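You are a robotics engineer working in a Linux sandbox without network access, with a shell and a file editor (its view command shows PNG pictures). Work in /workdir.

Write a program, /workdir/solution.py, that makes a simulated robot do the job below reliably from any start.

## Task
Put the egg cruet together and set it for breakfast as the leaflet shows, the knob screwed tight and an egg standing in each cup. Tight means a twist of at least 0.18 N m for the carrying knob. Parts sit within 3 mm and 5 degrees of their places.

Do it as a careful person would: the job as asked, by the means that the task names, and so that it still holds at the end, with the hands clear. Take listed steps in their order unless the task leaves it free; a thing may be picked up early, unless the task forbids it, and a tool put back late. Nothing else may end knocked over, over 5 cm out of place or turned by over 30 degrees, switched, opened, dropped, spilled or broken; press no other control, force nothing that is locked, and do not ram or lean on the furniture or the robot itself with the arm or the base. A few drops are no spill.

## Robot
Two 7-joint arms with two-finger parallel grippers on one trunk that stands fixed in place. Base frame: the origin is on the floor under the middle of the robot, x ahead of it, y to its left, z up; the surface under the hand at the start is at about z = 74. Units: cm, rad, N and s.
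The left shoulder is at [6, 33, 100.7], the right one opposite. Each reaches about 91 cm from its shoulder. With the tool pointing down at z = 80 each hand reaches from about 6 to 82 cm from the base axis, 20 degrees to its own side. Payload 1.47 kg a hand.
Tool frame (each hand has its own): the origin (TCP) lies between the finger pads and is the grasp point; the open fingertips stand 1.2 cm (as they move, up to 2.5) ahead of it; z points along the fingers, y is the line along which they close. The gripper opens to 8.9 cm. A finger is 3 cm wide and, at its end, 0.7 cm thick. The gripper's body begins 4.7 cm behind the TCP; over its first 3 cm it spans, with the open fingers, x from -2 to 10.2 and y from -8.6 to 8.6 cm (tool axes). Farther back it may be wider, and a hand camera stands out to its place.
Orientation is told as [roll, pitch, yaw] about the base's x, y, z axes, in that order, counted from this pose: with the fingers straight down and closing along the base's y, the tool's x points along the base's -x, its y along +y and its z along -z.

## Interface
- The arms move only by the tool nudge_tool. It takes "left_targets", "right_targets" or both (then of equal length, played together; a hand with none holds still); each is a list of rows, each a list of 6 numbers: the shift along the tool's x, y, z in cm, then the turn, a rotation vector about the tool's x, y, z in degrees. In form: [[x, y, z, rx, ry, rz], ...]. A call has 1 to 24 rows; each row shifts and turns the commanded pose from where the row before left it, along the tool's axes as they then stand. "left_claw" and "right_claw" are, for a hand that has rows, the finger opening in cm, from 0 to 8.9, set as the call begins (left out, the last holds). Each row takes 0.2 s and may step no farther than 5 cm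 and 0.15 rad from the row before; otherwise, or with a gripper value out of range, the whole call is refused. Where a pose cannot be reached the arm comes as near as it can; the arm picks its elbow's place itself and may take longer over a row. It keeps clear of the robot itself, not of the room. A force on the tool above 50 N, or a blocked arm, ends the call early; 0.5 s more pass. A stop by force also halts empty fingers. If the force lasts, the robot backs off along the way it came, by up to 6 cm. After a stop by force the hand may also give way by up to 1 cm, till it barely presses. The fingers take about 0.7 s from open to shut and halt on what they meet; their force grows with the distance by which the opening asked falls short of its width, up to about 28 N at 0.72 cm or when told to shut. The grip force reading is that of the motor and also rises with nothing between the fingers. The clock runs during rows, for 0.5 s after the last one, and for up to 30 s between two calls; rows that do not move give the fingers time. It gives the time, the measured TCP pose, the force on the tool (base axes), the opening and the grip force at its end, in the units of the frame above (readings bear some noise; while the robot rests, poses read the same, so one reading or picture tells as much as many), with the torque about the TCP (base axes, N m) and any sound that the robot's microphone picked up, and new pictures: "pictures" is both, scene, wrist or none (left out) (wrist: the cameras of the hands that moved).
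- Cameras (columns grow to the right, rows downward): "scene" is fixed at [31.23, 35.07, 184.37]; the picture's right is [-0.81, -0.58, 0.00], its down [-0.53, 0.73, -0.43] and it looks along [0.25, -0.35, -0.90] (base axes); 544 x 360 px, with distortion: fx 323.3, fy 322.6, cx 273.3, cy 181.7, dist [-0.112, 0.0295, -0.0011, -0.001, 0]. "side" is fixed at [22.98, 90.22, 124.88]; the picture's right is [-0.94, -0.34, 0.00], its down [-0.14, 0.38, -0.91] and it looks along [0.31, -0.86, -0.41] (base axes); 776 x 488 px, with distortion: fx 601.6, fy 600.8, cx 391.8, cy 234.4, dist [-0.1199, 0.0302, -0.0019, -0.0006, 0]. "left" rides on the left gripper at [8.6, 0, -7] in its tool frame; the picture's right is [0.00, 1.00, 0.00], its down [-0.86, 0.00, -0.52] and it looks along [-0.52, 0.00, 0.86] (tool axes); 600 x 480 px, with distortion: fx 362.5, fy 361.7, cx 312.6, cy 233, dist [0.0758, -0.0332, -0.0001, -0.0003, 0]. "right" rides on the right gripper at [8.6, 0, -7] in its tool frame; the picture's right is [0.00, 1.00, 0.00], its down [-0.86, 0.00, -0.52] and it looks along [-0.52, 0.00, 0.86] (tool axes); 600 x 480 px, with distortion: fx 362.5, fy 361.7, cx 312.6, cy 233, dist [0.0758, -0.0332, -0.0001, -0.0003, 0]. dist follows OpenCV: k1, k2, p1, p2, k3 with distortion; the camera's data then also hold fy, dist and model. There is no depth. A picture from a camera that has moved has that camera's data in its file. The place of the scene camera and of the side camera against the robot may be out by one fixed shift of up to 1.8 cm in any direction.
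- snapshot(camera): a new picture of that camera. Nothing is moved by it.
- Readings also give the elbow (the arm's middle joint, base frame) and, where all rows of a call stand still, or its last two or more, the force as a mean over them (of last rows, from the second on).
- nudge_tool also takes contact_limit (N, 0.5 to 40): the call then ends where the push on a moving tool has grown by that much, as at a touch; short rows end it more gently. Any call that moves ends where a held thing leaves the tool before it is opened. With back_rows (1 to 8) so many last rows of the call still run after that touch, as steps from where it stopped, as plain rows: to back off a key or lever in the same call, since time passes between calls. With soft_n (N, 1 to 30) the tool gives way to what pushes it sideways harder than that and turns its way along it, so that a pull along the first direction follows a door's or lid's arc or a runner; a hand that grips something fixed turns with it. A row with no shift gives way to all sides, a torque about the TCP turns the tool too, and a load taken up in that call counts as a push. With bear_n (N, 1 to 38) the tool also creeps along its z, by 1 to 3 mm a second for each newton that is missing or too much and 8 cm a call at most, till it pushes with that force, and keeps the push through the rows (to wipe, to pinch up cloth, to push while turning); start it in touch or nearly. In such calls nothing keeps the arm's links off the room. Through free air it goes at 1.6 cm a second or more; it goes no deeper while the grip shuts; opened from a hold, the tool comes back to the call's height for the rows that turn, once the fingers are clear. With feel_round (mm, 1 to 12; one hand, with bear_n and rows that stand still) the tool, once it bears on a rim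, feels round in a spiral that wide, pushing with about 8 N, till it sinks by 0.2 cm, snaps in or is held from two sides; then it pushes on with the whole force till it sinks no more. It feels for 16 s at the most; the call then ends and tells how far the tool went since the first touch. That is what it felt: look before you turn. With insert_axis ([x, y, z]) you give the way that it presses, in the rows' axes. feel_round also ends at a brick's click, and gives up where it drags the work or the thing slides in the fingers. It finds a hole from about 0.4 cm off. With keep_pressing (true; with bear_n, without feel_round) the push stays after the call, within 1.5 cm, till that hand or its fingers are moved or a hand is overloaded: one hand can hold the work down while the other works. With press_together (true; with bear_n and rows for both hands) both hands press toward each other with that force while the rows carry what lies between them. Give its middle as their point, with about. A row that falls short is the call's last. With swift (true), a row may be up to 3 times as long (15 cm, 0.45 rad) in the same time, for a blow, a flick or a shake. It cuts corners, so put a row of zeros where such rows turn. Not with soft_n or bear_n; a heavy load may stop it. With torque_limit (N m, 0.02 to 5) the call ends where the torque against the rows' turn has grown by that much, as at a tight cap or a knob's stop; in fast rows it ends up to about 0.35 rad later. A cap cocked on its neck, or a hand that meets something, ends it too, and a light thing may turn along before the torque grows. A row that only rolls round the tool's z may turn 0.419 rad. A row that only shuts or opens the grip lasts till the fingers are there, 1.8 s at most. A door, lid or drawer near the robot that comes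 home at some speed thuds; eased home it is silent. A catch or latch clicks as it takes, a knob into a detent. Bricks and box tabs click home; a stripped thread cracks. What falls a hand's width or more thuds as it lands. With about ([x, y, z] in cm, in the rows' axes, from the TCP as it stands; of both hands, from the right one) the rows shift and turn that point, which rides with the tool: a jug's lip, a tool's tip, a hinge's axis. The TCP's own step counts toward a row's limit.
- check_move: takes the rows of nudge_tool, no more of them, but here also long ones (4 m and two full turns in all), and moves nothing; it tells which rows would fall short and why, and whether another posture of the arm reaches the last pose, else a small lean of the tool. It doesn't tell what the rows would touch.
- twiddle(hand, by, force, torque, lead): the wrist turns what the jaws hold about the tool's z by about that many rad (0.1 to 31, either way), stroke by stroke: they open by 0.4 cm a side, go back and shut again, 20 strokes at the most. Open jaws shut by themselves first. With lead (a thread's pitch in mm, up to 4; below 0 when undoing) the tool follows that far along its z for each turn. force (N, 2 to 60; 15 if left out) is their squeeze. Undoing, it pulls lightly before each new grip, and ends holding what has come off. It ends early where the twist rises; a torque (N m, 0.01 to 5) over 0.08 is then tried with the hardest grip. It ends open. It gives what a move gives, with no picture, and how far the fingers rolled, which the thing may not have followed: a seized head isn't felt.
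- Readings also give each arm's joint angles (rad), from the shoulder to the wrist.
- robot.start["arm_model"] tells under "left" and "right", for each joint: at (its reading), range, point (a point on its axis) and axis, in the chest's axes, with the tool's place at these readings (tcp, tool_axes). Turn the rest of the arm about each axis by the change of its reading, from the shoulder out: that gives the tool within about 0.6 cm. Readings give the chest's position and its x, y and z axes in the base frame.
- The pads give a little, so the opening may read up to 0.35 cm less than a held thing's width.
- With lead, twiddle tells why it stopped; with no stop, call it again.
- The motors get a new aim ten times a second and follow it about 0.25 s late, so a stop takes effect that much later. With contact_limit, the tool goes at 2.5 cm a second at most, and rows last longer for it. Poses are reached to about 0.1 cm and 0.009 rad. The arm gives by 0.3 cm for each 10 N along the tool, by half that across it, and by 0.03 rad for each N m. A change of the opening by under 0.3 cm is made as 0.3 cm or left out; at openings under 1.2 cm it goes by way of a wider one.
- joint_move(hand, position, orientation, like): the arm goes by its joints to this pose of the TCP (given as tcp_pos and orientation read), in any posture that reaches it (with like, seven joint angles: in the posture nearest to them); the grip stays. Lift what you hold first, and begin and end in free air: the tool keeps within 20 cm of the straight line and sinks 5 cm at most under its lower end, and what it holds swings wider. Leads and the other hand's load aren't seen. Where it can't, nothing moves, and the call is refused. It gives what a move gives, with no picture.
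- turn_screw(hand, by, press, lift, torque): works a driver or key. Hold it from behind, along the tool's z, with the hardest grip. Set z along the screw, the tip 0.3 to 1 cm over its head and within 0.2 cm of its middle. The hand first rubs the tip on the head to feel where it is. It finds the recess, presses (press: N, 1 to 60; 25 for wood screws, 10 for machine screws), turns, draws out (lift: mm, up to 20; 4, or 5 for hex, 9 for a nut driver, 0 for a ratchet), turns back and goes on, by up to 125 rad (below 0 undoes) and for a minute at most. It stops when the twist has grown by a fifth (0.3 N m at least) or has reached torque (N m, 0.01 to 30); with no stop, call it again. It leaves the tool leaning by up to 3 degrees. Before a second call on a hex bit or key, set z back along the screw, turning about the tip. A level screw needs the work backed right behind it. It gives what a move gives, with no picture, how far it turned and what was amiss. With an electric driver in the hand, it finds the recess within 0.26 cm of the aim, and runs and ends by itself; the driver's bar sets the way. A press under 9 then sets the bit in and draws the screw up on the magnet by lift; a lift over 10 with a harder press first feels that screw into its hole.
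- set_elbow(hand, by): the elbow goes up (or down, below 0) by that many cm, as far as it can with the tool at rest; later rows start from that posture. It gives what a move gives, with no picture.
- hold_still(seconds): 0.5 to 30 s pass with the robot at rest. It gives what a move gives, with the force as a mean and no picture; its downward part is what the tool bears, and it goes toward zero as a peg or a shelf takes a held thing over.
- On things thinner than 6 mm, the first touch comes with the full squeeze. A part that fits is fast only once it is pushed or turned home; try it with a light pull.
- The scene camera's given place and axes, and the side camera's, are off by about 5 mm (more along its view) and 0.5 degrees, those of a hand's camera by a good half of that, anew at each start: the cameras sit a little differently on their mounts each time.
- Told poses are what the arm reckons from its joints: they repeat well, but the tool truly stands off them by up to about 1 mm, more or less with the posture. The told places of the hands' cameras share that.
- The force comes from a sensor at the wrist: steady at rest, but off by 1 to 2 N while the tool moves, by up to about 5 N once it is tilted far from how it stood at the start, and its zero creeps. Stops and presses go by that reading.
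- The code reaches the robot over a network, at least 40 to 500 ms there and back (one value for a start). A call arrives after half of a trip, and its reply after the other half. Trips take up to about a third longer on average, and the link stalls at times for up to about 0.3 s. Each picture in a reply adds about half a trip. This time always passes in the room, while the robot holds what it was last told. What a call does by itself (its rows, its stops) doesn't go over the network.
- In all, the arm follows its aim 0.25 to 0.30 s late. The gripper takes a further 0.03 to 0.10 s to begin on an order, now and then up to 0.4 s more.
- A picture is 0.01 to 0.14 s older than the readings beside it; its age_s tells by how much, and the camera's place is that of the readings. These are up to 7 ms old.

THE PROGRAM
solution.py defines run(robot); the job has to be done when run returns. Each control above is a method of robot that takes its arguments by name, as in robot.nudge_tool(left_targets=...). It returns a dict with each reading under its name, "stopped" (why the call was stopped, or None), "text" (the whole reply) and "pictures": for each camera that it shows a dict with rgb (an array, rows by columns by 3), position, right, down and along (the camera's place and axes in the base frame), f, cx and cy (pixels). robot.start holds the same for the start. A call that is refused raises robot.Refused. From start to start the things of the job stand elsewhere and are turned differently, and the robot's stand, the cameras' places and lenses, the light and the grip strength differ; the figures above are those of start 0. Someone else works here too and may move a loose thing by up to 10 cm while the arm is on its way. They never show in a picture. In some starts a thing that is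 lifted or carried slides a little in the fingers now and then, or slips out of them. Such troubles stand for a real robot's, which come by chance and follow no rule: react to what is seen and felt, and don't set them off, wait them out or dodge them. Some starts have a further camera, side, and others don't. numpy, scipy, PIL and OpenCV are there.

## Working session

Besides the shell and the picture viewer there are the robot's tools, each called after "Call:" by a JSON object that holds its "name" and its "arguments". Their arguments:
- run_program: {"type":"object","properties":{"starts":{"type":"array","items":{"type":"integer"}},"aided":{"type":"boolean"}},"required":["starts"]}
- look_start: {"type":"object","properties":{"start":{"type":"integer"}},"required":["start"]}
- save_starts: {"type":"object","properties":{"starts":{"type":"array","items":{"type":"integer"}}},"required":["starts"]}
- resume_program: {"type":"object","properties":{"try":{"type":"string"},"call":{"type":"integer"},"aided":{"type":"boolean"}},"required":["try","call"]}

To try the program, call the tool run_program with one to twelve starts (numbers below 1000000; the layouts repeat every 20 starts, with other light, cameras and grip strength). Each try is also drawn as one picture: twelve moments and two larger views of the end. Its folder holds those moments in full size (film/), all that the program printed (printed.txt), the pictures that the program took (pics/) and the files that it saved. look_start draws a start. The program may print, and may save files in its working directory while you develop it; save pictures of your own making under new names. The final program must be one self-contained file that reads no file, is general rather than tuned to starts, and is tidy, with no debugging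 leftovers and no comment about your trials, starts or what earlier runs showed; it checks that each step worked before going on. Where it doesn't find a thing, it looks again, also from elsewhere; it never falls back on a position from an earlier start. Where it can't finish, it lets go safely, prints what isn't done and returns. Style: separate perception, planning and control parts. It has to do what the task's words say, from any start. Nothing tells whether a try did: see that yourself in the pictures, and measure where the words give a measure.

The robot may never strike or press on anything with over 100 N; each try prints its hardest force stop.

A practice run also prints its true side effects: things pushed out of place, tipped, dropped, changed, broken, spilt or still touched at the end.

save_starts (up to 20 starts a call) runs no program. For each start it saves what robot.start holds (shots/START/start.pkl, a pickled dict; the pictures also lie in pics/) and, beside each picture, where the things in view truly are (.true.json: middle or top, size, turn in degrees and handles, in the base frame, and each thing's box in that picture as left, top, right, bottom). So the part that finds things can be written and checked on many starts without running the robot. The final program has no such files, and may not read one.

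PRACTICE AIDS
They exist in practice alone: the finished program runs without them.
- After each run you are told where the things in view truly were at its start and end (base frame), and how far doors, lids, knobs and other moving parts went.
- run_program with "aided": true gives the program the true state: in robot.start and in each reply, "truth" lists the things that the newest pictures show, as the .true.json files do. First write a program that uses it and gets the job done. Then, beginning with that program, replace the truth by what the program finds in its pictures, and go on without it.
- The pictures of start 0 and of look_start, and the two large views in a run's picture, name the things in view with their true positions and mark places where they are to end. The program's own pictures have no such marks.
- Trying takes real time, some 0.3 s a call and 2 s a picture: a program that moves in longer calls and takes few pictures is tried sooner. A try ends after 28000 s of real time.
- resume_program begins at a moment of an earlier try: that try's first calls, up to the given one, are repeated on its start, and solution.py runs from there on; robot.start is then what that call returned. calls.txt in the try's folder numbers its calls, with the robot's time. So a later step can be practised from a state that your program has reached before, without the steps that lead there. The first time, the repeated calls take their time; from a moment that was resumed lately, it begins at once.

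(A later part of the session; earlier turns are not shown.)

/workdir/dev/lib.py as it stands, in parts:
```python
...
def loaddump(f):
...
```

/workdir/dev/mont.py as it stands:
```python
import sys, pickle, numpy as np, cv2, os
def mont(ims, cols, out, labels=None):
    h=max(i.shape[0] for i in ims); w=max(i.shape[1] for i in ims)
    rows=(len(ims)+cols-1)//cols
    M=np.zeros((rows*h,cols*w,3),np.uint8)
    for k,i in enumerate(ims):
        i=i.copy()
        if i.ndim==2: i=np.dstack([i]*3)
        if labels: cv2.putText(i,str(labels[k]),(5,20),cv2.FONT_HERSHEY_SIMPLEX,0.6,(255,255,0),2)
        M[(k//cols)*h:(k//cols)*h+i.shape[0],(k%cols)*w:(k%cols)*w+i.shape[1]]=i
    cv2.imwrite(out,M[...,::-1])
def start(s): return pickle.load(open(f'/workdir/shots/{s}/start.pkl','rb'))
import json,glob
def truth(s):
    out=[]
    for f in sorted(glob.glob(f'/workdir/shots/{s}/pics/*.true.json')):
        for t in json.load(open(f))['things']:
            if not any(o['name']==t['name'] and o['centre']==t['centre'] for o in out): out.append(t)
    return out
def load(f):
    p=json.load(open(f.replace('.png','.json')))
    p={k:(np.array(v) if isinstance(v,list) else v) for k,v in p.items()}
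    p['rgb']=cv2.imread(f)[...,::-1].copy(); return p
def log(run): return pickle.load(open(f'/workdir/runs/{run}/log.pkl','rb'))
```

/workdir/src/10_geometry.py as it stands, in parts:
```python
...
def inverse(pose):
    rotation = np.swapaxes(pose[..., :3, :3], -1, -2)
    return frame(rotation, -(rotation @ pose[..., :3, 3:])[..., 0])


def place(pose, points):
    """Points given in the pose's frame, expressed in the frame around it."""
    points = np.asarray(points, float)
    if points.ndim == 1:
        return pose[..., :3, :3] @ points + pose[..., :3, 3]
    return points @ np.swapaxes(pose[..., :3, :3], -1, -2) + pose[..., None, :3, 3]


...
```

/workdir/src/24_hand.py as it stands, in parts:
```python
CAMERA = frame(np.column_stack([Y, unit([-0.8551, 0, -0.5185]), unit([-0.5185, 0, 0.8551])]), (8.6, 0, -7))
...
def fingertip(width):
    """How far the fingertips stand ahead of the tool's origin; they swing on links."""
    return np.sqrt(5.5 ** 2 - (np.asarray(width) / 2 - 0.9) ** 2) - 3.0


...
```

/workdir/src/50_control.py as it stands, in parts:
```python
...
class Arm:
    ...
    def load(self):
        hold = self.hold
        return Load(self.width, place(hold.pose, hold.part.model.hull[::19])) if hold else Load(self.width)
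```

```bash
cd /workdir; python dev/sm.py 018 3 4 6 1 14
```

```text
=== start 1 
  column@112: L0>0 SLID@120(0.23,0) <way down column [63.35 2.6 78.13] t0 h-82 0.47> l0.05 d(0.05,0.1) 
  spoon bar@139: L20>20 SLID@154(0.19,1) l-0.09 d(0.05,0.1) 
  knob@172: L20>0@t999 <askew 2.83 [0.06 2.67 2.67] q 0.62 1.00 0.9 [80.84 21.04 80.25] t84 h-84 > <way down [48.38 1.13 75.35] t85 h-45 0.24> l0.01 R38>45@t0 l-0.00 L1>0 l0.41 tw15.0 tw15.0 tw7.5 d(0.05,0.0) 
  cup 1@241: L7>7 l0.13 d(0.03,0.0) 
  cup 2@264: L0>0 <width 0.00> !!@270 the fingers didn't close on the cup as they should; <gone [('cup', '[59.42 43.61 77.03] t0 h-142')]> L0>0 l-0.02 d(0.08,0.1) 
  cup 3@366: L15>15 l-0.08 d(0.09,0.1) 
  cup 4@393: L0>0 !!@399 the cup slipped out of the fingers; <gone [('cup', '[57.9 31.58 77.03] t0 h73')]> L33>45 l0.07 d(0.11,0.1) 
  egg 1@502: R8>7 l0.08 d(0.17,0.5) 
  egg 2@534: L8>8 l0.02 d(0.08,1.2) 
  egg 3@566: R0>0 l0.01 d(0.14,0.4) 
  egg 4@596: R8>7 l0.03 d(0.05,0.7) 
  salt pot@625: R7>8 l-0.08 d(0.03,0.0) 
  pepper pot@653: R0>0 l-0.05 d(0.08,0.0) 
  spoon 1@678: R1>0 l-0.07 d(0.12,0.7) 
  spoon 2@712: R8>8 l-0.10 d(0.12,3.4) 
  spoon 3@746: R8>8 l-0.13 d(0.16,1.4) 
  spoon 4@776: R16>15 l-0.16 d(0.08,0.6,3) END 843 calls 1982s cpu 211
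=== start 14 
  column@79: L8>8 l1.47 p1.03 l0.71 p0.03 d(0.06,0.0) 
  spoon bar@106: L0>0 l0.64 p0.65 f(-0.00,0.04,-0.17) d(0.03,0.0) 
  knob@132: L24>60@t0 l-0.08 R1>0 l0.73 p0.35 tw15.0 tw15.0 tw7.8 d(0.22,0.5) 
  cup 1@187: L0>0 l-0.11 d(0.09,0.1) 
  cup 2@217: L8>8 l-0.11 d(0.10,0.0) 
  cup 3@240: L7>7 l-0.09 d(0.06,0.1) 
  cup 4@270: L8>11@t79 SLID@280(0.40,4) <way down [43.25 16.11 76.12] t79 h-135 0.41> l-0.12 R51>30 l0.49 p0.02 d(0.12,0.0) 
  egg 1@321: R1>0 l0.06 d(0.06,0.8) 
  egg 2@348: R7>7 l0.05 d(0.04,4.8) L5>0 l0.07 d(0.05,3.4) 
  egg 3@399: R8>0@t999 <askew 4.11 [0.09 3.56 3.56] q 0.97 1.00 0.8 [ 42.48 -24.86 81.13] t91 h180 ERR [-0.22 0.14> <way down [43.23 1.1 76.25] t88 h-135 0.13> l-0.12 R63>30 l0.55 d(0.06,2.9) 
  egg 4@449: L25>45 l0.85 p0.82 l0.84 p0.81 l0.86 p0.85 !!@481 the egg doesn't go into its place; <way down [ 59.95 -25.1 78.08] t0 h5 1.10> l0.18 <gone []> R5>0 l0.09 d(0.08,1.2) 
  salt pot@592: R0>0 SLID@603(0.13,0) l0.03 d(0.04,0.0) 
  pepper pot@619: R0>0 l0.03 d(0.03,0.0) 
  spoon 1@645: R1>0 l-0.07 d(0.16,1.0,3) 
  spoon 2@676: R1>0 l-0.18 d(0.12,0.8) 
  spoon 3@702: R1>0 SLID@710(0.14,1) l-0.11 d(0.16,0.9) 
  spoon 4@731: R7>7 l-0.01 d(0.17,1.5) END 794 calls 2111s cpu 233
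=== start 3 
  column@118: L0>0 l0.69 p-0.00 d(0.09,0.0) 
  spoon bar@145: L28>0@t999 !!@150 the spoon bar slipped out of the fingers; <gone []> L23>0@t999 !!@239 the spoon bar slipped out of the fingers; <gone []> L17>0@t999 <askew 2.66 [ 0.45 10.57 11.12] q 0.86 0.90 0.7 [77.27 44.3 78.94] t10 h-123 ERR [ 0.07 -0.> <way down [48.47 -6.4 74.6 ] t0 h0 0.26> l-0.04 L0>0 l-0.00 d(0.02,0.1) 
  knob@360: L14>75@t0 l0.01 L1>0 l0.35 tw15.0 tw15.0 tw7.9 d(0.22,0.5) 
  cup 1@410: L8>8 l0.03 d(0.09,0.0) 
  cup 2@436: L0>0 l-0.00 d(0.07,0.1) 
  cup 3@460: L8>8 l0.04 d(0.10,0.0) 
  cup 4@489: L15>4@t79 l0.03 R49>30 l0.07 d(0.09,0.0) 
  egg 1@538: R8>8 l0.07 d(0.14,1.1) 
  egg 2@569: R11>0@t999 <askew 4.21 [0.13 4.08 4.08] q 0.83 1.00 0.9 [ 48.01 -18.56 81.14] t81 h-167 ERR [-0.09 0.0> <way down [48.44 16.19 76.27] t88 h-135 0.07> l-0.13 R49>45@t0 l0.49 R7>15 l0.08 d(0.04,3.2) 
  egg 3@638: R1>0 l0.02 d(0.12,1.7) 
  egg 4@661: R0>0 l0.02 d(0.12,1.0) 
  salt pot@693: R8>8 l-0.10 d(0.15,0.0) 
  pepper pot@722: R0>0 l0.53 p-0.06 d(0.06,0.0) 
  spoon 1@749: R7>8 <<nudge_tool stopped in row 1 (right hand): the force on the tool passed its limit at 50 N (the readings a>> l-0.11 d(0.10,2.2) 
  spoon 2@783: R15>15 l-0.09 d(0.15,3.4) 
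  spoon 3@818: R8>8 SLID@831(0.23,2) l-0.07 d(0.10,2.9) 
  spoon 4@851: R23>23 l-0.06 d(0.15,0.8) END 919 calls 2226s cpu 282
=== start 4 
  column@81: L0>0 l0.01 d(0.09,0.0) 
  spoon bar@110: L0>0 l-0.15 d(0.03,0.0) 
  knob@139: L18>20@t85 l-0.19 R56>30@t0 l-0.16 L0>0 l0.63 p0.63 f(-0.23,0.03,0.55) tw15.0 tw15.0 tw6.8 d(0.22,0.8) 
  cup 1@213: L8>8 l-0.13 d(0.05,0.0) 
  cup 2@243: L0>0 l0.52 p-0.13 d(0.05,0.0) 
  cup 3@271: L7>8 l-0.09 d(0.04,0.0) 
  cup 4@301: L0>0 l0.53 p-0.10 d(0.11,0.0) 
  egg 1@335: R8>8 l0.03 d(0.10,1.3) 
  egg 2@369: R14>15 l0.15 d(0.13,5.6) L6>0 SLID@402(0.18,3) l0.03 d(0.04,0.7) 
  egg 3@420: R1>0 l0.07 d(0.12,1.5) 
  egg 4@446: R1>0 l0.06 d(0.12,2.0) 
  salt pot@471: R8>8 l0.60 p0.62 f(-0.15,-0.10,-0.09) d(0.11,0.0) 
  pepper pot@505: R25>0@t999 <askew 2.92 [0.08 0.63 0.63] q 0.65 1.00 0.7 [ 81.82 -31.14 80.34] t90 h-2 ERR [ 0.02 0.06 > <way down [48.22 16.04 75.51] t90 h45 0.30> l-0.14 L44>45@t0 l0.02 R0>0 l0.02 d(0.11,0.0) 
  spoon 1@580: R1>0 !!@586 the spoon slipped out of the fingers; <gone []> R6>8 l-0.03 d(0.11,2.4) 
  spoon 2@692: R8>8 l-0.10 d(0.11,0.8) 
  spoon 3@726: R8>8 l0.08 d(0.21,1.3) 
  spoon 4@759: R23>23 l-0.07 d(0.12,0.4,8) END 826 calls 2121s cpu 195
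=== start 6 
  column@106: L15>75@t0 l-0.22 L0>0 l0.04 d(0.03,0.1) 
  spoon bar@156: L10>10 l-0.14 d(0.03,0.1) 
  knob@179: L17>75@t0 l0.11 L0>0 l0.60 tw15.0 tw15.0 tw7.6 d(0.06,0.1) 
  cup 1@231: L0>0 l-0.07 d(0.10,0.1) 
  cup 2@264: L0>0 l0.03 d(0.08,0.0) 
  cup 3@290: L15>15 l0.58 p0.55 f(0.28,-0.00,0.07) d(0.05,0.1) 
  cup 4@319: L0>0 l0.09 d(0.02,0.1) 
  egg 1@351: L1>0 l0.05 d(0.13,1.5) 
  egg 2@379: L15>15 l0.23 d(0.18,0.8) 
  egg 3@410: R1>0 l0.04 d(0.08,1.6) 
  egg 4@439: R8>45 l0.93 p0.74 l0.98 p0.93 l0.89 p0.83 !!@470 the egg doesn't go into its place; <way down [ 58.35 -18.39 77.86] t0 h-72 1.01> l0.70 p0.67 l0.75 p0.71 l0.77 p0.76 <free_hand the egg doesn't go into its place> <gone []> L1>0 l0.05 d(0.09,0.9) 
  salt pot@594: L45>45 l-0.06 d(0.05,0.1) 
  pepper pot@627: R8>7 l0.60 p0.02 d(0.10,0.1) 
  spoon 1@658: R15>15 l-0.17 d(0.10,1.2) 
  spoon 2@690: R15>15 l-0.09 d(0.18,1.0) 
  spoon 3@725: R30>30 l-0.05 d(0.08,0.6) 
  spoon 4@755: R30>30 SLID@766(4.63,40) <way down [ 75.2 -22.77 80.65] t0 h-72 1.60> l-0.43 !!@785 the spoon is not where it was; <gone [('spoon', '[ 75.2 -22.77 80.65] t0 h-72'), ('egg', '[68.15 11.11 79.79] t1 h-140')]> 
  egg 2@873: L33>32@t88 l-0.09 L51>45 l1.13 p0.99 l1.17 p1.08 l1.23 p1.10 !!@926 the egg doesn't go into its place; <way down [ 66.85 -10.5 77.87] t0 h-72 1.17> l0.32 <gone []> L12>15 l0.34 d(0.08,1.6) 
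  spoon 4@1045: R23>60@t0 l2.93 p2.00 l0.08 R28>30 <<nudge_tool stopped in row 3 (right hand): the force on the tool passed its limit at 50 N (the readings a>> !!@1082 the spoon couldn't be lifted; <gone []> R27>30 SLID@1162(1.76,6) <way down spoon 4 [63.47 13.26 80.74] t0 h27 2.41> l4.68 p4.72 f(-0.15,-0.81,-1.80) d(0.24,3.4) END 1218 calls 2748s cpu 256
```

```bash
cd /workdir; cat > dev/lg <<'E'
#!/bin/bash
# lg RUN_start FROM TO [pattern]
f=$(ls -d /workdir/runs/$1 | head -1)/log.txt
awk -v a=$2 -v b=$3 '{n=substr($1,2)+0; if (n>=a && n<=b) print}' $f | grep -E "${4:-.}" | grep -v "] found\|] confirm\|] base \|touch | *$" | sed -e 's/nudge_tool stopped in row//; s/(left hand)//; s/(right hand)//; s/it sank and bears again, or is held from two sides/sank/; s/tool went since the first touch//; s/truth tilt/tt/; s/  */ /g; s/\[ /[/g; s/ \]/]/g; s/^\[\([0-9]*\) [0-9]* [0-9]*\]/\1/' | cut -c1-${W:-190}
E
W=330 dev/lg 018_start3 749 770; echo; W=260 dev/lg 018_start6 755 790; echo;  W=260 dev/lg 018_start6 1070 1084
```

```text
749 locate spoon [73.97 -28.86 80.69] t1 h160 q 0.67 1.00 1.7 ERR [0.07 0.14 -0.01] tt 0
749 plan spoon 1 ['R:0.2+1.2+0.8(t7>8)']
753 ready [-0.04 0.09 0.] q 0.49 0.81 0.8 opening 3.10
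755 >> 1 : the force on the tool passed its limit at 50 N (the readings are from after the stop) | stops so far: 1, the hardest at 50 N
756 held 0.43 [-0. -0. -0.] q 0.60 0.71 0.3 ERR [0.05 0.16 -0.13] tt 2
761 follow spoon [0.32 -0.08 -0.01 -0.06 0.09 0.04] [0.8 1.87 -0.18] q 0.59 0.49 still 0.56 was 0.61 
761 aim ERR [0.05 0.15 0.01] tt 1
761 drift spoon bar [0.02 0. -0.] q 0.82 0.55
764 >> 15 : touch | stops so far: 1, the hardest at 50 N
764 lowered [-0.02 0.02 -0.11] [-0.2 0.5 1.] 0.43

755 locate spoon [75.83 -9.32 80.69] t1 h170 q 0.68 1.00 1.7 ERR [0.13 0.08 -0.01] tt 0
755 plan spoon 4 ['R:0.7+1.6+2.8(t30>30)']
759 ready [0.11 0.19 -0.] q 0.57 1.00 0.8 opening 3.10
762 held 0.61 [0. 0. 0.] q 0.10 0.59 0.1 ERR [0.13 0.18 -0.02] tt 1
766 follow spoon [-4.63 -0.03 -4.12 0.52 0.03 1.98] [0.12 -39.92 0.32] q 0.45 0.10 still 0.00 was 0.00 SLID
766 aim ERR [0.21 -2.15 -0.02] tt 1
766 drift spoon bar [0.02 -0.04 -0.] q 0.00 0.00
766 way down [75.2 -22.77 80.65] t0 h-72 1.60
770 follow spoon [0. -0. 0.01 -0.01 0.01 -0.01] [0.02 0.11 0.05] q 0.28 0.10 still 0.27 was 0.45 
770 aim ERR [-1.53 0.09 -1.59] tt 40
773 lowered [-0.02 -0.03 -0.43] [0.4 0.9 -0.7] 0.44
785 locate spoon [75.3 -22.45 80.28] t9 h101 q 0.14 0.08 1.6 ERR [-7.2 1.45 5.38] tt 85
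785 TROUBLE the spoon is not where it was
786 LOOK AGAIN

1071 locate spoon [75.75 -13.92 80.65] t3 h-31 q 0.74 0.99 1.6 ERR [0.05 -0.02 -0.05] tt 2
1071 plan spoon 4 ['R:0.7+0.4+2.8(t28>30)']
1075 ready [0.15 0.14 -0.] q 0.55 1.00 0.8 opening 3.10
1078 held 0.61 [-0. 0. 0.] q 0.00 0.00 0.0 ERR [0.16 0.03 -0.05] tt 2
1079 >> 3 : the force on the tool passed its limit at 50 N (the readings are from after the stop) | stops so far: 1, the hardest at 50 N
1082 TROUBLE the spoon couldn't be lifted
1083 LOOK AGAIN
```

```bash
cd /workdir; cat dev/vd.py; ls runs/018_start6/d7[5-7]* runs/018_start6/d10[78]*  runs/018_start3/d75*; python - <<'E'
import pickle,numpy as np,cv2
fs=['018_start3/d753_ready','018_start3/d756_held','018_start6/d759_ready','018_start6/d762_held','018_start6/d766_aim','018_start6/d1078_held']
ims=[pickle.load(open(f'/workdir/runs/{f}.pkl','rb'))['views'][0]['pic']['rgb'] for f in fs]
ims=[np.asarray(i)[40:,60:540] for i in ims]
cv2.imwrite('/workdir/tmp/a.png',np.vstack([np.hstack(ims[:3]),np.hstack(ims[3:])])[...,::-1])
E
```

```text
exec(open('/workdir/dev/lib.py').read())
import sys
run=glob.glob(f'/workdir/runs/{sys.argv[1]}*')[0]; size=int(sys.argv[2]); ims=[];lab=[]
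for n in sys.argv[3:]:
    for f in sorted(glob.glob(f'{run}/d{n}*.pkl')):
        views,sc,part,d=loaddump(f)
        pose=d['pose']
        if pose is None: sc.parts.append(part); sc.locate(part,views); pose=part.pose
        for v in views:
            pts=[seen(part.model,pose,v)]+([seen(BASE,d['basefit'],v,part.model.solids.at(pose))] if d['basefit'] is not None else [])
            im=crop(v,part.model.centre(pose),max(3.6,part.model.height*0.6,(part.model is BAR)*5),size,pts)
            ims.append(np.clip(im*(200/np.percentile(im,97)),0,255).astype(np.uint8)); lab.append(f.split('/')[-1][1:-4])
mont(ims,max(1,1320//size),'/workdir/tmp/a.png',lab)
runs/018_start3/d753_ready.pkl
runs/018_start3/d756_held.pkl
runs/018_start6/d1071_inspect.pkl
runs/018_start6/d1075_ready.pkl
runs/018_start6/d1078_held.pkl
runs/018_start6/d108_ready.pkl
runs/018_start6/d755_inspect.pkl
runs/018_start6/d759_ready.pkl
runs/018_start6/d762_held.pkl
runs/018_start6/d766_aim.pkl
runs/018_start6/d770_aim.pkl
```

View /workdir/tmp/a.png

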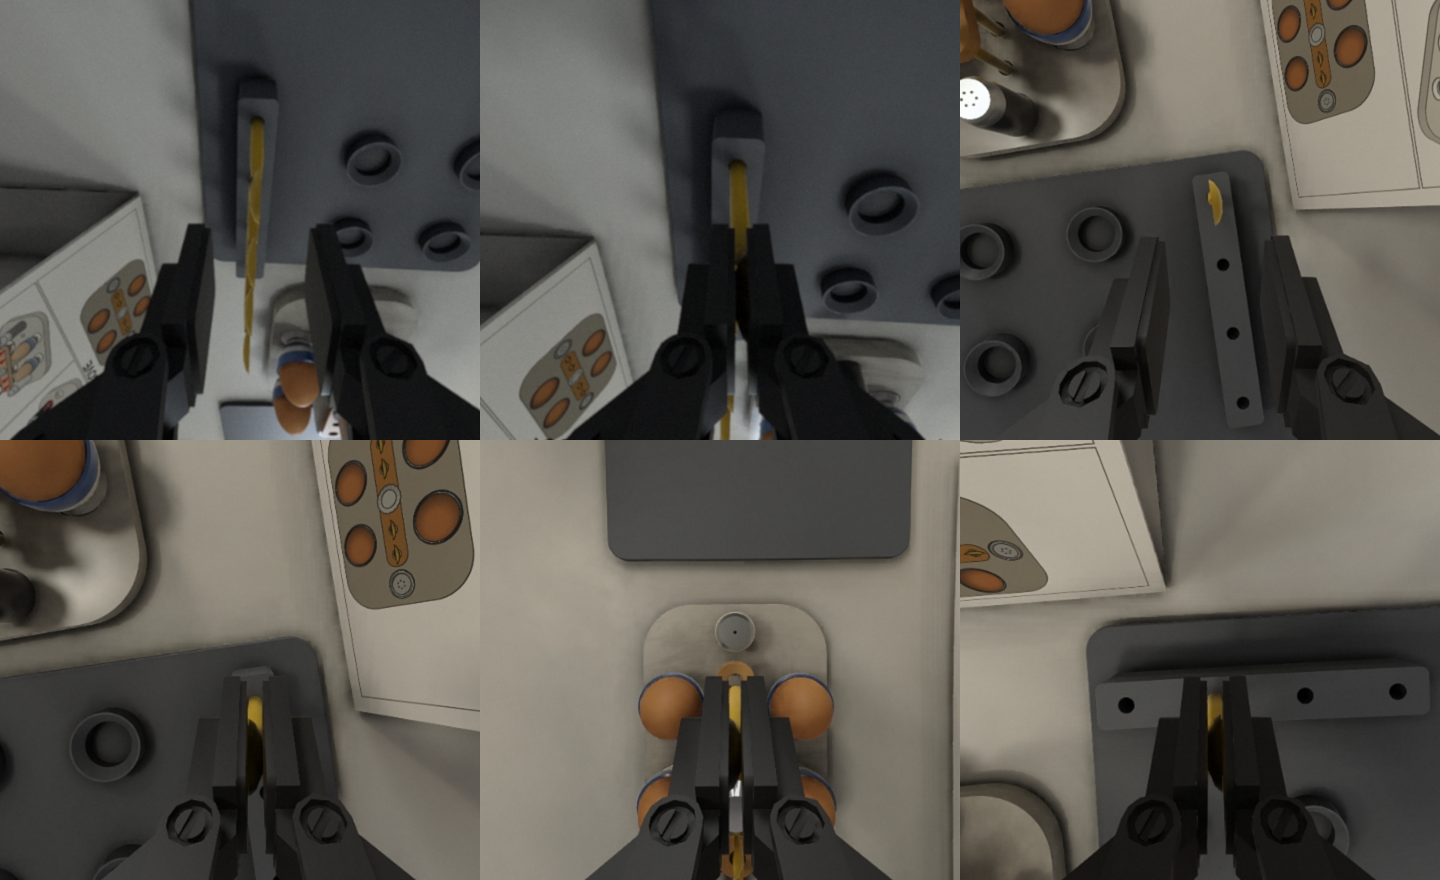

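```bash
cd /workdir; W=170 dev/lg 018_start14 449 490 "plan|held|follow|aim|lowered|pushed|locate"; echo; W=170 dev/lg 018_start6 439 462 "plan|held|follow|aim|lowered|pushed|locate"; cat > dev/t28.py <<'E'
exec(open('/workdir/dev/lib.py').read())
import sys
for f in sys.argv[1:]:
    f=glob.glob('/workdir/runs/'+f+'*')[0]
    views,sc,part,d=loaddump(f); tool=views[0].told@inverse(CAMERA); H=inverse(tool)@d['pose']
    eq=place(H,2.62*Z); print(f[-28:],'equator in tool',eq.round(2),'tip',fingertip(4.2).round(2),'axis in tool',H[:3,2].round(2))
E
python dev/t28.py 018_start14/d45[6-9]_held 018_start6/d44[4-9]_held 018_start3/d60[0-9]_held 018_start14/d42[5-9]_held 018_start14/d32[5-9]_held; ls runs/018_start14/d4[2-7]* runs/018_start3/d[56][0-9][0-9]_held*
```

```text
449 locate egg [58.77 -10.49 76.87] t70 h107 q 0.90 1.00 2.0 ERR [-0.03 0.11 0.07] tt 70
449 plan egg 4 ['L:0.0+0.8+2.2(t25>45)']
456 held 4.22 [-0.01 0.02 -0.] q 0.77 0.95 0.9 ERR [-0.14 0.09 0.07] tt 70
462 follow egg [-0.1 0.02 0.08 -0.07 -0.01 0.05] [-0.24 -0.45 0.24] q 0.69 0.88 still 0.64 was 0.78 
462 aim ERR [-0.14 0.07 0.04] tt 0
465 lowered [0.03 -0.06 0.85] [-0.5 -0.3 1.6] 4.22
466 pushed [0.05 -0.08 0.82] [-1.6 0.6 6.2]
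469 follow egg [-0.1 0.02 0.09 -0.06 -0.01 0.05] [-0.23 -0.48 0.23] q 0.69 0.88 still 0.62 was 0.78 
469 aim ERR [-0.19 0.06 0.07] tt 0
472 lowered [-0.01 0. 0.84] [-0.3 0. 1.6] 4.22
473 pushed [-0.01 -0.01 0.81] [-1.7 1.6 6.9]
476 follow egg [-0.09 0. 0.09 -0.04 -0.01 0.04] [-0.06 -0.65 0.06] q 0.66 0.88 still 0.62 was 0.78 
476 aim ERR [-0.14 0.06 0.08] tt 0
479 lowered [0.02 0.07 0.86] [-0.2 0.1 2.] 4.22
480 pushed [0.03 0.06 0.85] [-1.2 1. 5.1]
486 follow egg [-0.06 0.01 0.07 -0.01 -0.01 0.02] [-0.13 -0.67 0.13] q 0.91 0.88 still 0.87 was 0.78 
486 aim ERR [-0.08 0.1 0.03] tt 0
488 lowered [0.16 0.14 0.18] [2.7 -0.2 1.2] 4.22

439 locate egg [71.89 -20.17 77.59] t37 h-20 q 0.94 1.00 2.0 ERR [0.09 0.03 0.09] tt 37
439 plan egg 4 ['R:0.6+0.5+2.0(t8>45)']
448 held 4.08 [-0.02 0.01 0.] q 0.81 0.99 0.8 ERR [0.04 0.07 0.09] tt 37
454 follow egg [-0.1 0. 0.08 -0.02 0.01 0.] [0.08 -1.16 -0.07] q 0.73 0.83 still 0.68 was 0.85 
454 aim ERR [0.03 0.03 0.05] tt 0
456 lowered [-0.01 0.04 0.93] [0.5 0.6 -0.9] 4.08
457 pushed [-0.03 0.06 0.74] [-2.2 -0.6 5.4]
460 follow egg [-0.1 -0. 0.09 -0. 0.01 -0.01] [0.12 -1.34 -0.11] q 0.75 0.83 still 0.70 was 0.85 
460 aim ERR [0.08 0.06 0.06] tt 0
462 lowered [-0.03 0.05 0.98] [0.3 0.6 0.1] 4.08
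ns/018_start14/d456_held.pkl equator in tool [ 0.1  -0.    2.31] tip 2.37 axis in tool [-0.71  0.   -0.71]
uns/018_start6/d448_held.pkl equator in tool [-1.39  0.    2.37] tip 2.37 axis in tool [-0.71 -0.   -0.71]
runs/018_start14/d425_ready.pkl
runs/018_start14/d428_held.pkl
runs/018_start14/d434_aim.pkl
runs/018_start14/d445_inspect.pkl
runs/018_start14/d449_inspect.pkl
runs/018_start14/d453_ready.pkl
runs/018_start14/d456_held.pkl
runs/018_start14/d462_aim.pkl
runs/018_start14/d469_aim.pkl
runs/018_start14/d476_aim.pkl
runs/018_start3/d517_held.pkl
runs/018_start3/d543_held.pkl
runs/018_start3/d576_held.pkl
runs/018_start3/d596_held.pkl
runs/018_start3/d616_held.pkl
runs/018_start3/d643_held.pkl
runs/018_start3/d667_held.pkl
runs/018_start3/d699_held.pklTraceback (most recent call last):
  File "/workdir/dev/t28.py", line 4, in <module>
    f=glob.glob('/workdir/runs/'+f+'*')[0]
      ~~~~~~~~~~~~~~~~~~~~~~~~~~~~~~~~~^^^
IndexError: list index out of range
```

```bash
cd /workdir; W=230 dev/lg 018_start3 145 152; W=230 dev/lg 018_start3 228 240;  W=230 dev/lg 018_start3 312 332; grep -h "SLIP" runs/01[78]*/log.txt | cut -c1-100; grep -h "left the tool" runs/018*/log.txt | cut -c1-200; python - <<'E'
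import pickle,numpy as np,cv2,glob
fs=sorted(glob.glob('/workdir/runs/018_start3/d14[5-9]_ready*')+glob.glob('/workdir/runs/018_start3/d23[0-9]_ready*')+glob.glob('/workdir/runs/018_start3/d3[12][0-9]_[rh]*'))[:4]
print(fs)
ims=[np.asarray(pickle.load(open(f,'rb'))['views'][0]['pic']['rgb'])[60:420,110:490] for f in fs]
cv2.imwrite('/workdir/tmp/a.png',np.hstack(ims)[...,::-1])
E
```

```text
145 locate spoon bar [78.49 43.98 74.6] t0 h-10 q 0.89 1.00 2.0 ERR [-0.01 0.08 0.1] tt 0
145 plan spoon bar ['L:3.7(t28>0)@t999 fetch']
147 ready [0.02 -0.03 -0.] q 0.92 1.00 1.0 opening 5.87
150 >> 5 : the held thing left the tool | 
150 SLIP 2.74 0.00 [78.18 46.76 79.13]
150 TROUBLE the spoon bar slipped out of the fingers
151 LOOK AGAIN
231 locate spoon bar [77.91 44.18 74.6] t0 h68 q 0.81 0.93 2.0 ERR [0.01 -0.02 0.1] tt 0
231 plan spoon bar ['L:3.7(t23>0)@t999 fetch']
236 ready [0.05 -0.01 -0.] q 0.90 1.00 1.0 opening 5.78
239 >> 4 : the held thing left the tool | 
239 SLIP 2.66 0.00 [77.43 47.24 78.15]
239 TROUBLE the spoon bar slipped out of the fingers
240 LOOK AGAIN
315 locate spoon bar [77.43 44.28 74.6] t0 h34 q 0.85 0.90 2.0 ERR [0.03 0.08 0.1] tt 0
315 plan spoon bar ['L:3.4(t17>0)@t999 fetch']
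317 ready [0.02 -0.03 -0.] q 0.81 1.00 0.8 opening 5.38
321 askew 2.66 [0.45 10.57 11.12] q 0.86 0.90 0.7 [77.27 44.3 78.94] t10 h-123 ERR [0.07 -0. 0.04] tt 10
321 way down [48.47 -6.4 74.6] t0 h0 0.26
325 follow spoon bar [-0. -0.01 0. -0. 0. 0.] [0.47 0.11 0.02] q 0.87 0.67 still 0.86 was 0.86 
325 aim ERR [0.07 0.02 0.] tt 1
327 lowered [-0.01 -0.04 -0.04] [0.1 -0.6 -0.4] 2.56
[148 276 29] SLIP 2.81 0.00 [62.68 19.56 86.17]
[399 950 119] SLIP 4.81 1.45 [57.91 31.57 84.98]
[288 756 97] SLIP 4.79 0.00 [59.66 12.24 87.68]
[150 276 50] SLIP 2.74 0.00 [78.18 46.76 79.13]
[239 483 91] SLIP 2.66 0.00 [77.43 47.24 78.15]
[586 1512 137] SLIP 0.43 0.00 [ 73.88 -29.51  90.42]
[399 950 119]    >> nudge_tool stopped in row 7 (left hand): the held thing left the tool | 
[288 756 97]    >> joint_move stopped (left hand): the held thing left the tool | 
[150 276 50]    >> nudge_tool stopped in row 5 (left hand): the held thing left the tool | 
[239 483 91]    >> nudge_tool stopped in row 4 (left hand): the held thing left the tool | 
[586 1512 137]    >> nudge_tool stopped in row 7 (right hand): the held thing left the tool | 
['/workdir/runs/018_start3/d147_ready.pkl', '/workdir/runs/018_start3/d236_ready.pkl', '/workdir/runs/018_start3/d317_ready.pkl', '/workdir/runs/018_start3/d321_held.pkl']
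```

View /workdir/tmp/a.png

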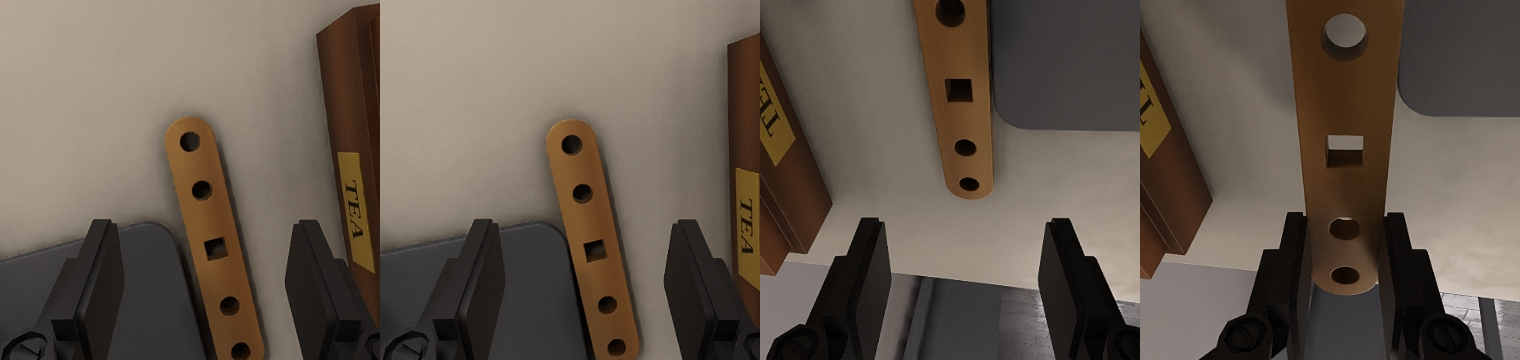

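```bash
cd /workdir; grep -hE "locate egg \[.* (79|80)\.[0-9]+ *\]" runs/018*/log.txt | sed -E 's/.*\] t([0-9]+) h.*q ([0-9.]+) [0-9.]+ ([0-9.]+).*tilt ([0-9]+).*/\1:\4(\2,\3)/' | tr '\n' ' '; echo; grep -HE "plan .*(\+[3-9]\.[0-9]|\+1[0-9]\.)" runs/018*/log.txt | sed 's/runs.018_start//; s/.log.txt//' | cut -c1-150; grep -hE "REFUSED|no route|Traceback|review" runs/018*/log.txt | cut -c1-220; grep -h "confirm" runs/018_start1/log.txt | tail -12 | cut -c1-100
```

```text
0:0(0.87,1.1) 1:1(0.83,1.2) 0:0(0.92,1.2) 1:0(0.85,1.1) 1:1(0.85,1.1) 5:1(0.83,1.1) 3:3(0.88,1.2) 3:3(0.93,1.0) 1:0(0.83,1.1) 1:0(0.90,1.1) 1:0(0.91,1.1) 3:0(0.81,1.1) 1:0(0.84,1.2) 3:1(0.86,1.2) 2:1(0.88,1.2) 1:0(0.81,1.2) 1:0(0.83,1.2) 6:0(0.74,1.1) 1:0(0.87,1.1) 1:0(0.84,1.1) 2:1(0.82,1.1) 1:0(0.87,1.2) 1:2(0.85,1.1) 2:1(0.86,1.1) 1:0(0.84,1.1) 10:90(0.48,1.3) 2:2(0.85,1.1) 0:0(0.87,1.2) 2:0(0.85,1.2) 1:0(0.90,1.1) 
1:[241 627 104] plan cup 1 ['L:1.4+0.1+3.1(t7>7)']
1:[625 1456 155] plan salt pot ['R:0.5+0.0+4.3(t7>8)']
1:[712 1704 205] plan spoon 2 ['R:0.2+1.1+3.1(t8>8)']
1:[776 1841 209] plan spoon 4 ['R:0.2+1.4+4.9(t16>15)']
17:[107 235 41] plan spoon bar ['L:1.5+3.1+1.7(t20>20)']
3:[693 1746 269] plan salt pot ['R:1.4+2.4+4.3(t8>8)']
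3:[783 1938 276] plan spoon 2 ['R:0.2+0.9+3.0(t15>15)']
3:[851 2086 280] plan spoon 4 ['R:0.2+1.1+3.6(t23>23)']
4:[110 228 34] plan spoon bar ['L:1.5+3.4+1.0(t0>0)']
6:[379 970 126] plan egg 2 ['L:1.1+0.3+3.4(t15>15)']
6:[690 1676 213] plan spoon 2 ['R:0.2+2.2+7.3(t15>15)']
6:[873 2042 239] plan egg 2 ['L:0.6+1.4+0.7(t33>32)@t88', 'L:0.6+2.7+3.3(t73>15)']
6:[894 2099 241] plan egg 2 ['L:0.6+1.5+5.9(t51>45)']
6:[1009 2324 247] plan egg 2 ['L:1.1+0.6+3.3(t12>15)']
[77 122 35] REFUSED joint_move it found no way there; nothing moved [22.9 27.6 98.9] [ 1.4   0.17 -0.08  2.04 -1.28  0.36  0.12] from [ 0.72 -0.33 -0.01  2.45 -0.66  0.46  0.12]
[77 122 35] no route right [ 0.72 -0.33 -0.01  2.45 -0.67  0.46  0.12] [1.12 0.47 0.07 1.95 1.26 0.24 0.77] [31.58 25.58 85.16]
[603 1416 147] REFUSED joint_move it found no way there; nothing moved [54.   6.1 87.5] [ 0.56  0.19 -0.    2.26 -1.59  0.39 -1.15] from [ 0.49  0.28  0.09  2.34 -1.07  0.04 -0.47]
[461 1068 120] confirm pot 0.55 [0.02 0.3  0.3 ]
[461 1068 120] confirm cup 0.75 [0.01 0.06 0.06]
[841 1977 211] confirm egg 0.87 [0.04 1.29 1.29]
[841 1977 211] confirm egg 0.84 [0.03 1.41 1.41]
[841 1977 211] confirm egg 0.89 [0.04 0.01 0.01]
[841 1977 211] confirm egg 0.83 [0.03 1.01 1.01]
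[841 1977 211] confirm pot 0.58 [0.1  0.79 0.79]
[841 1977 211] confirm pot 0.59 [0.19 1.23 1.23]
[841 1977 211] confirm spoon 0.60 [0.09 0.97 0.99]
[841 1977 211] confirm spoon 0.61 [0.12 1.46 1.51]
[841 1977 211] confirm spoon 0.67 [0.07 1.02 1.21]
[841 1977 211] confirm spoon 0.55 [0.13 0.95 1.05]
```

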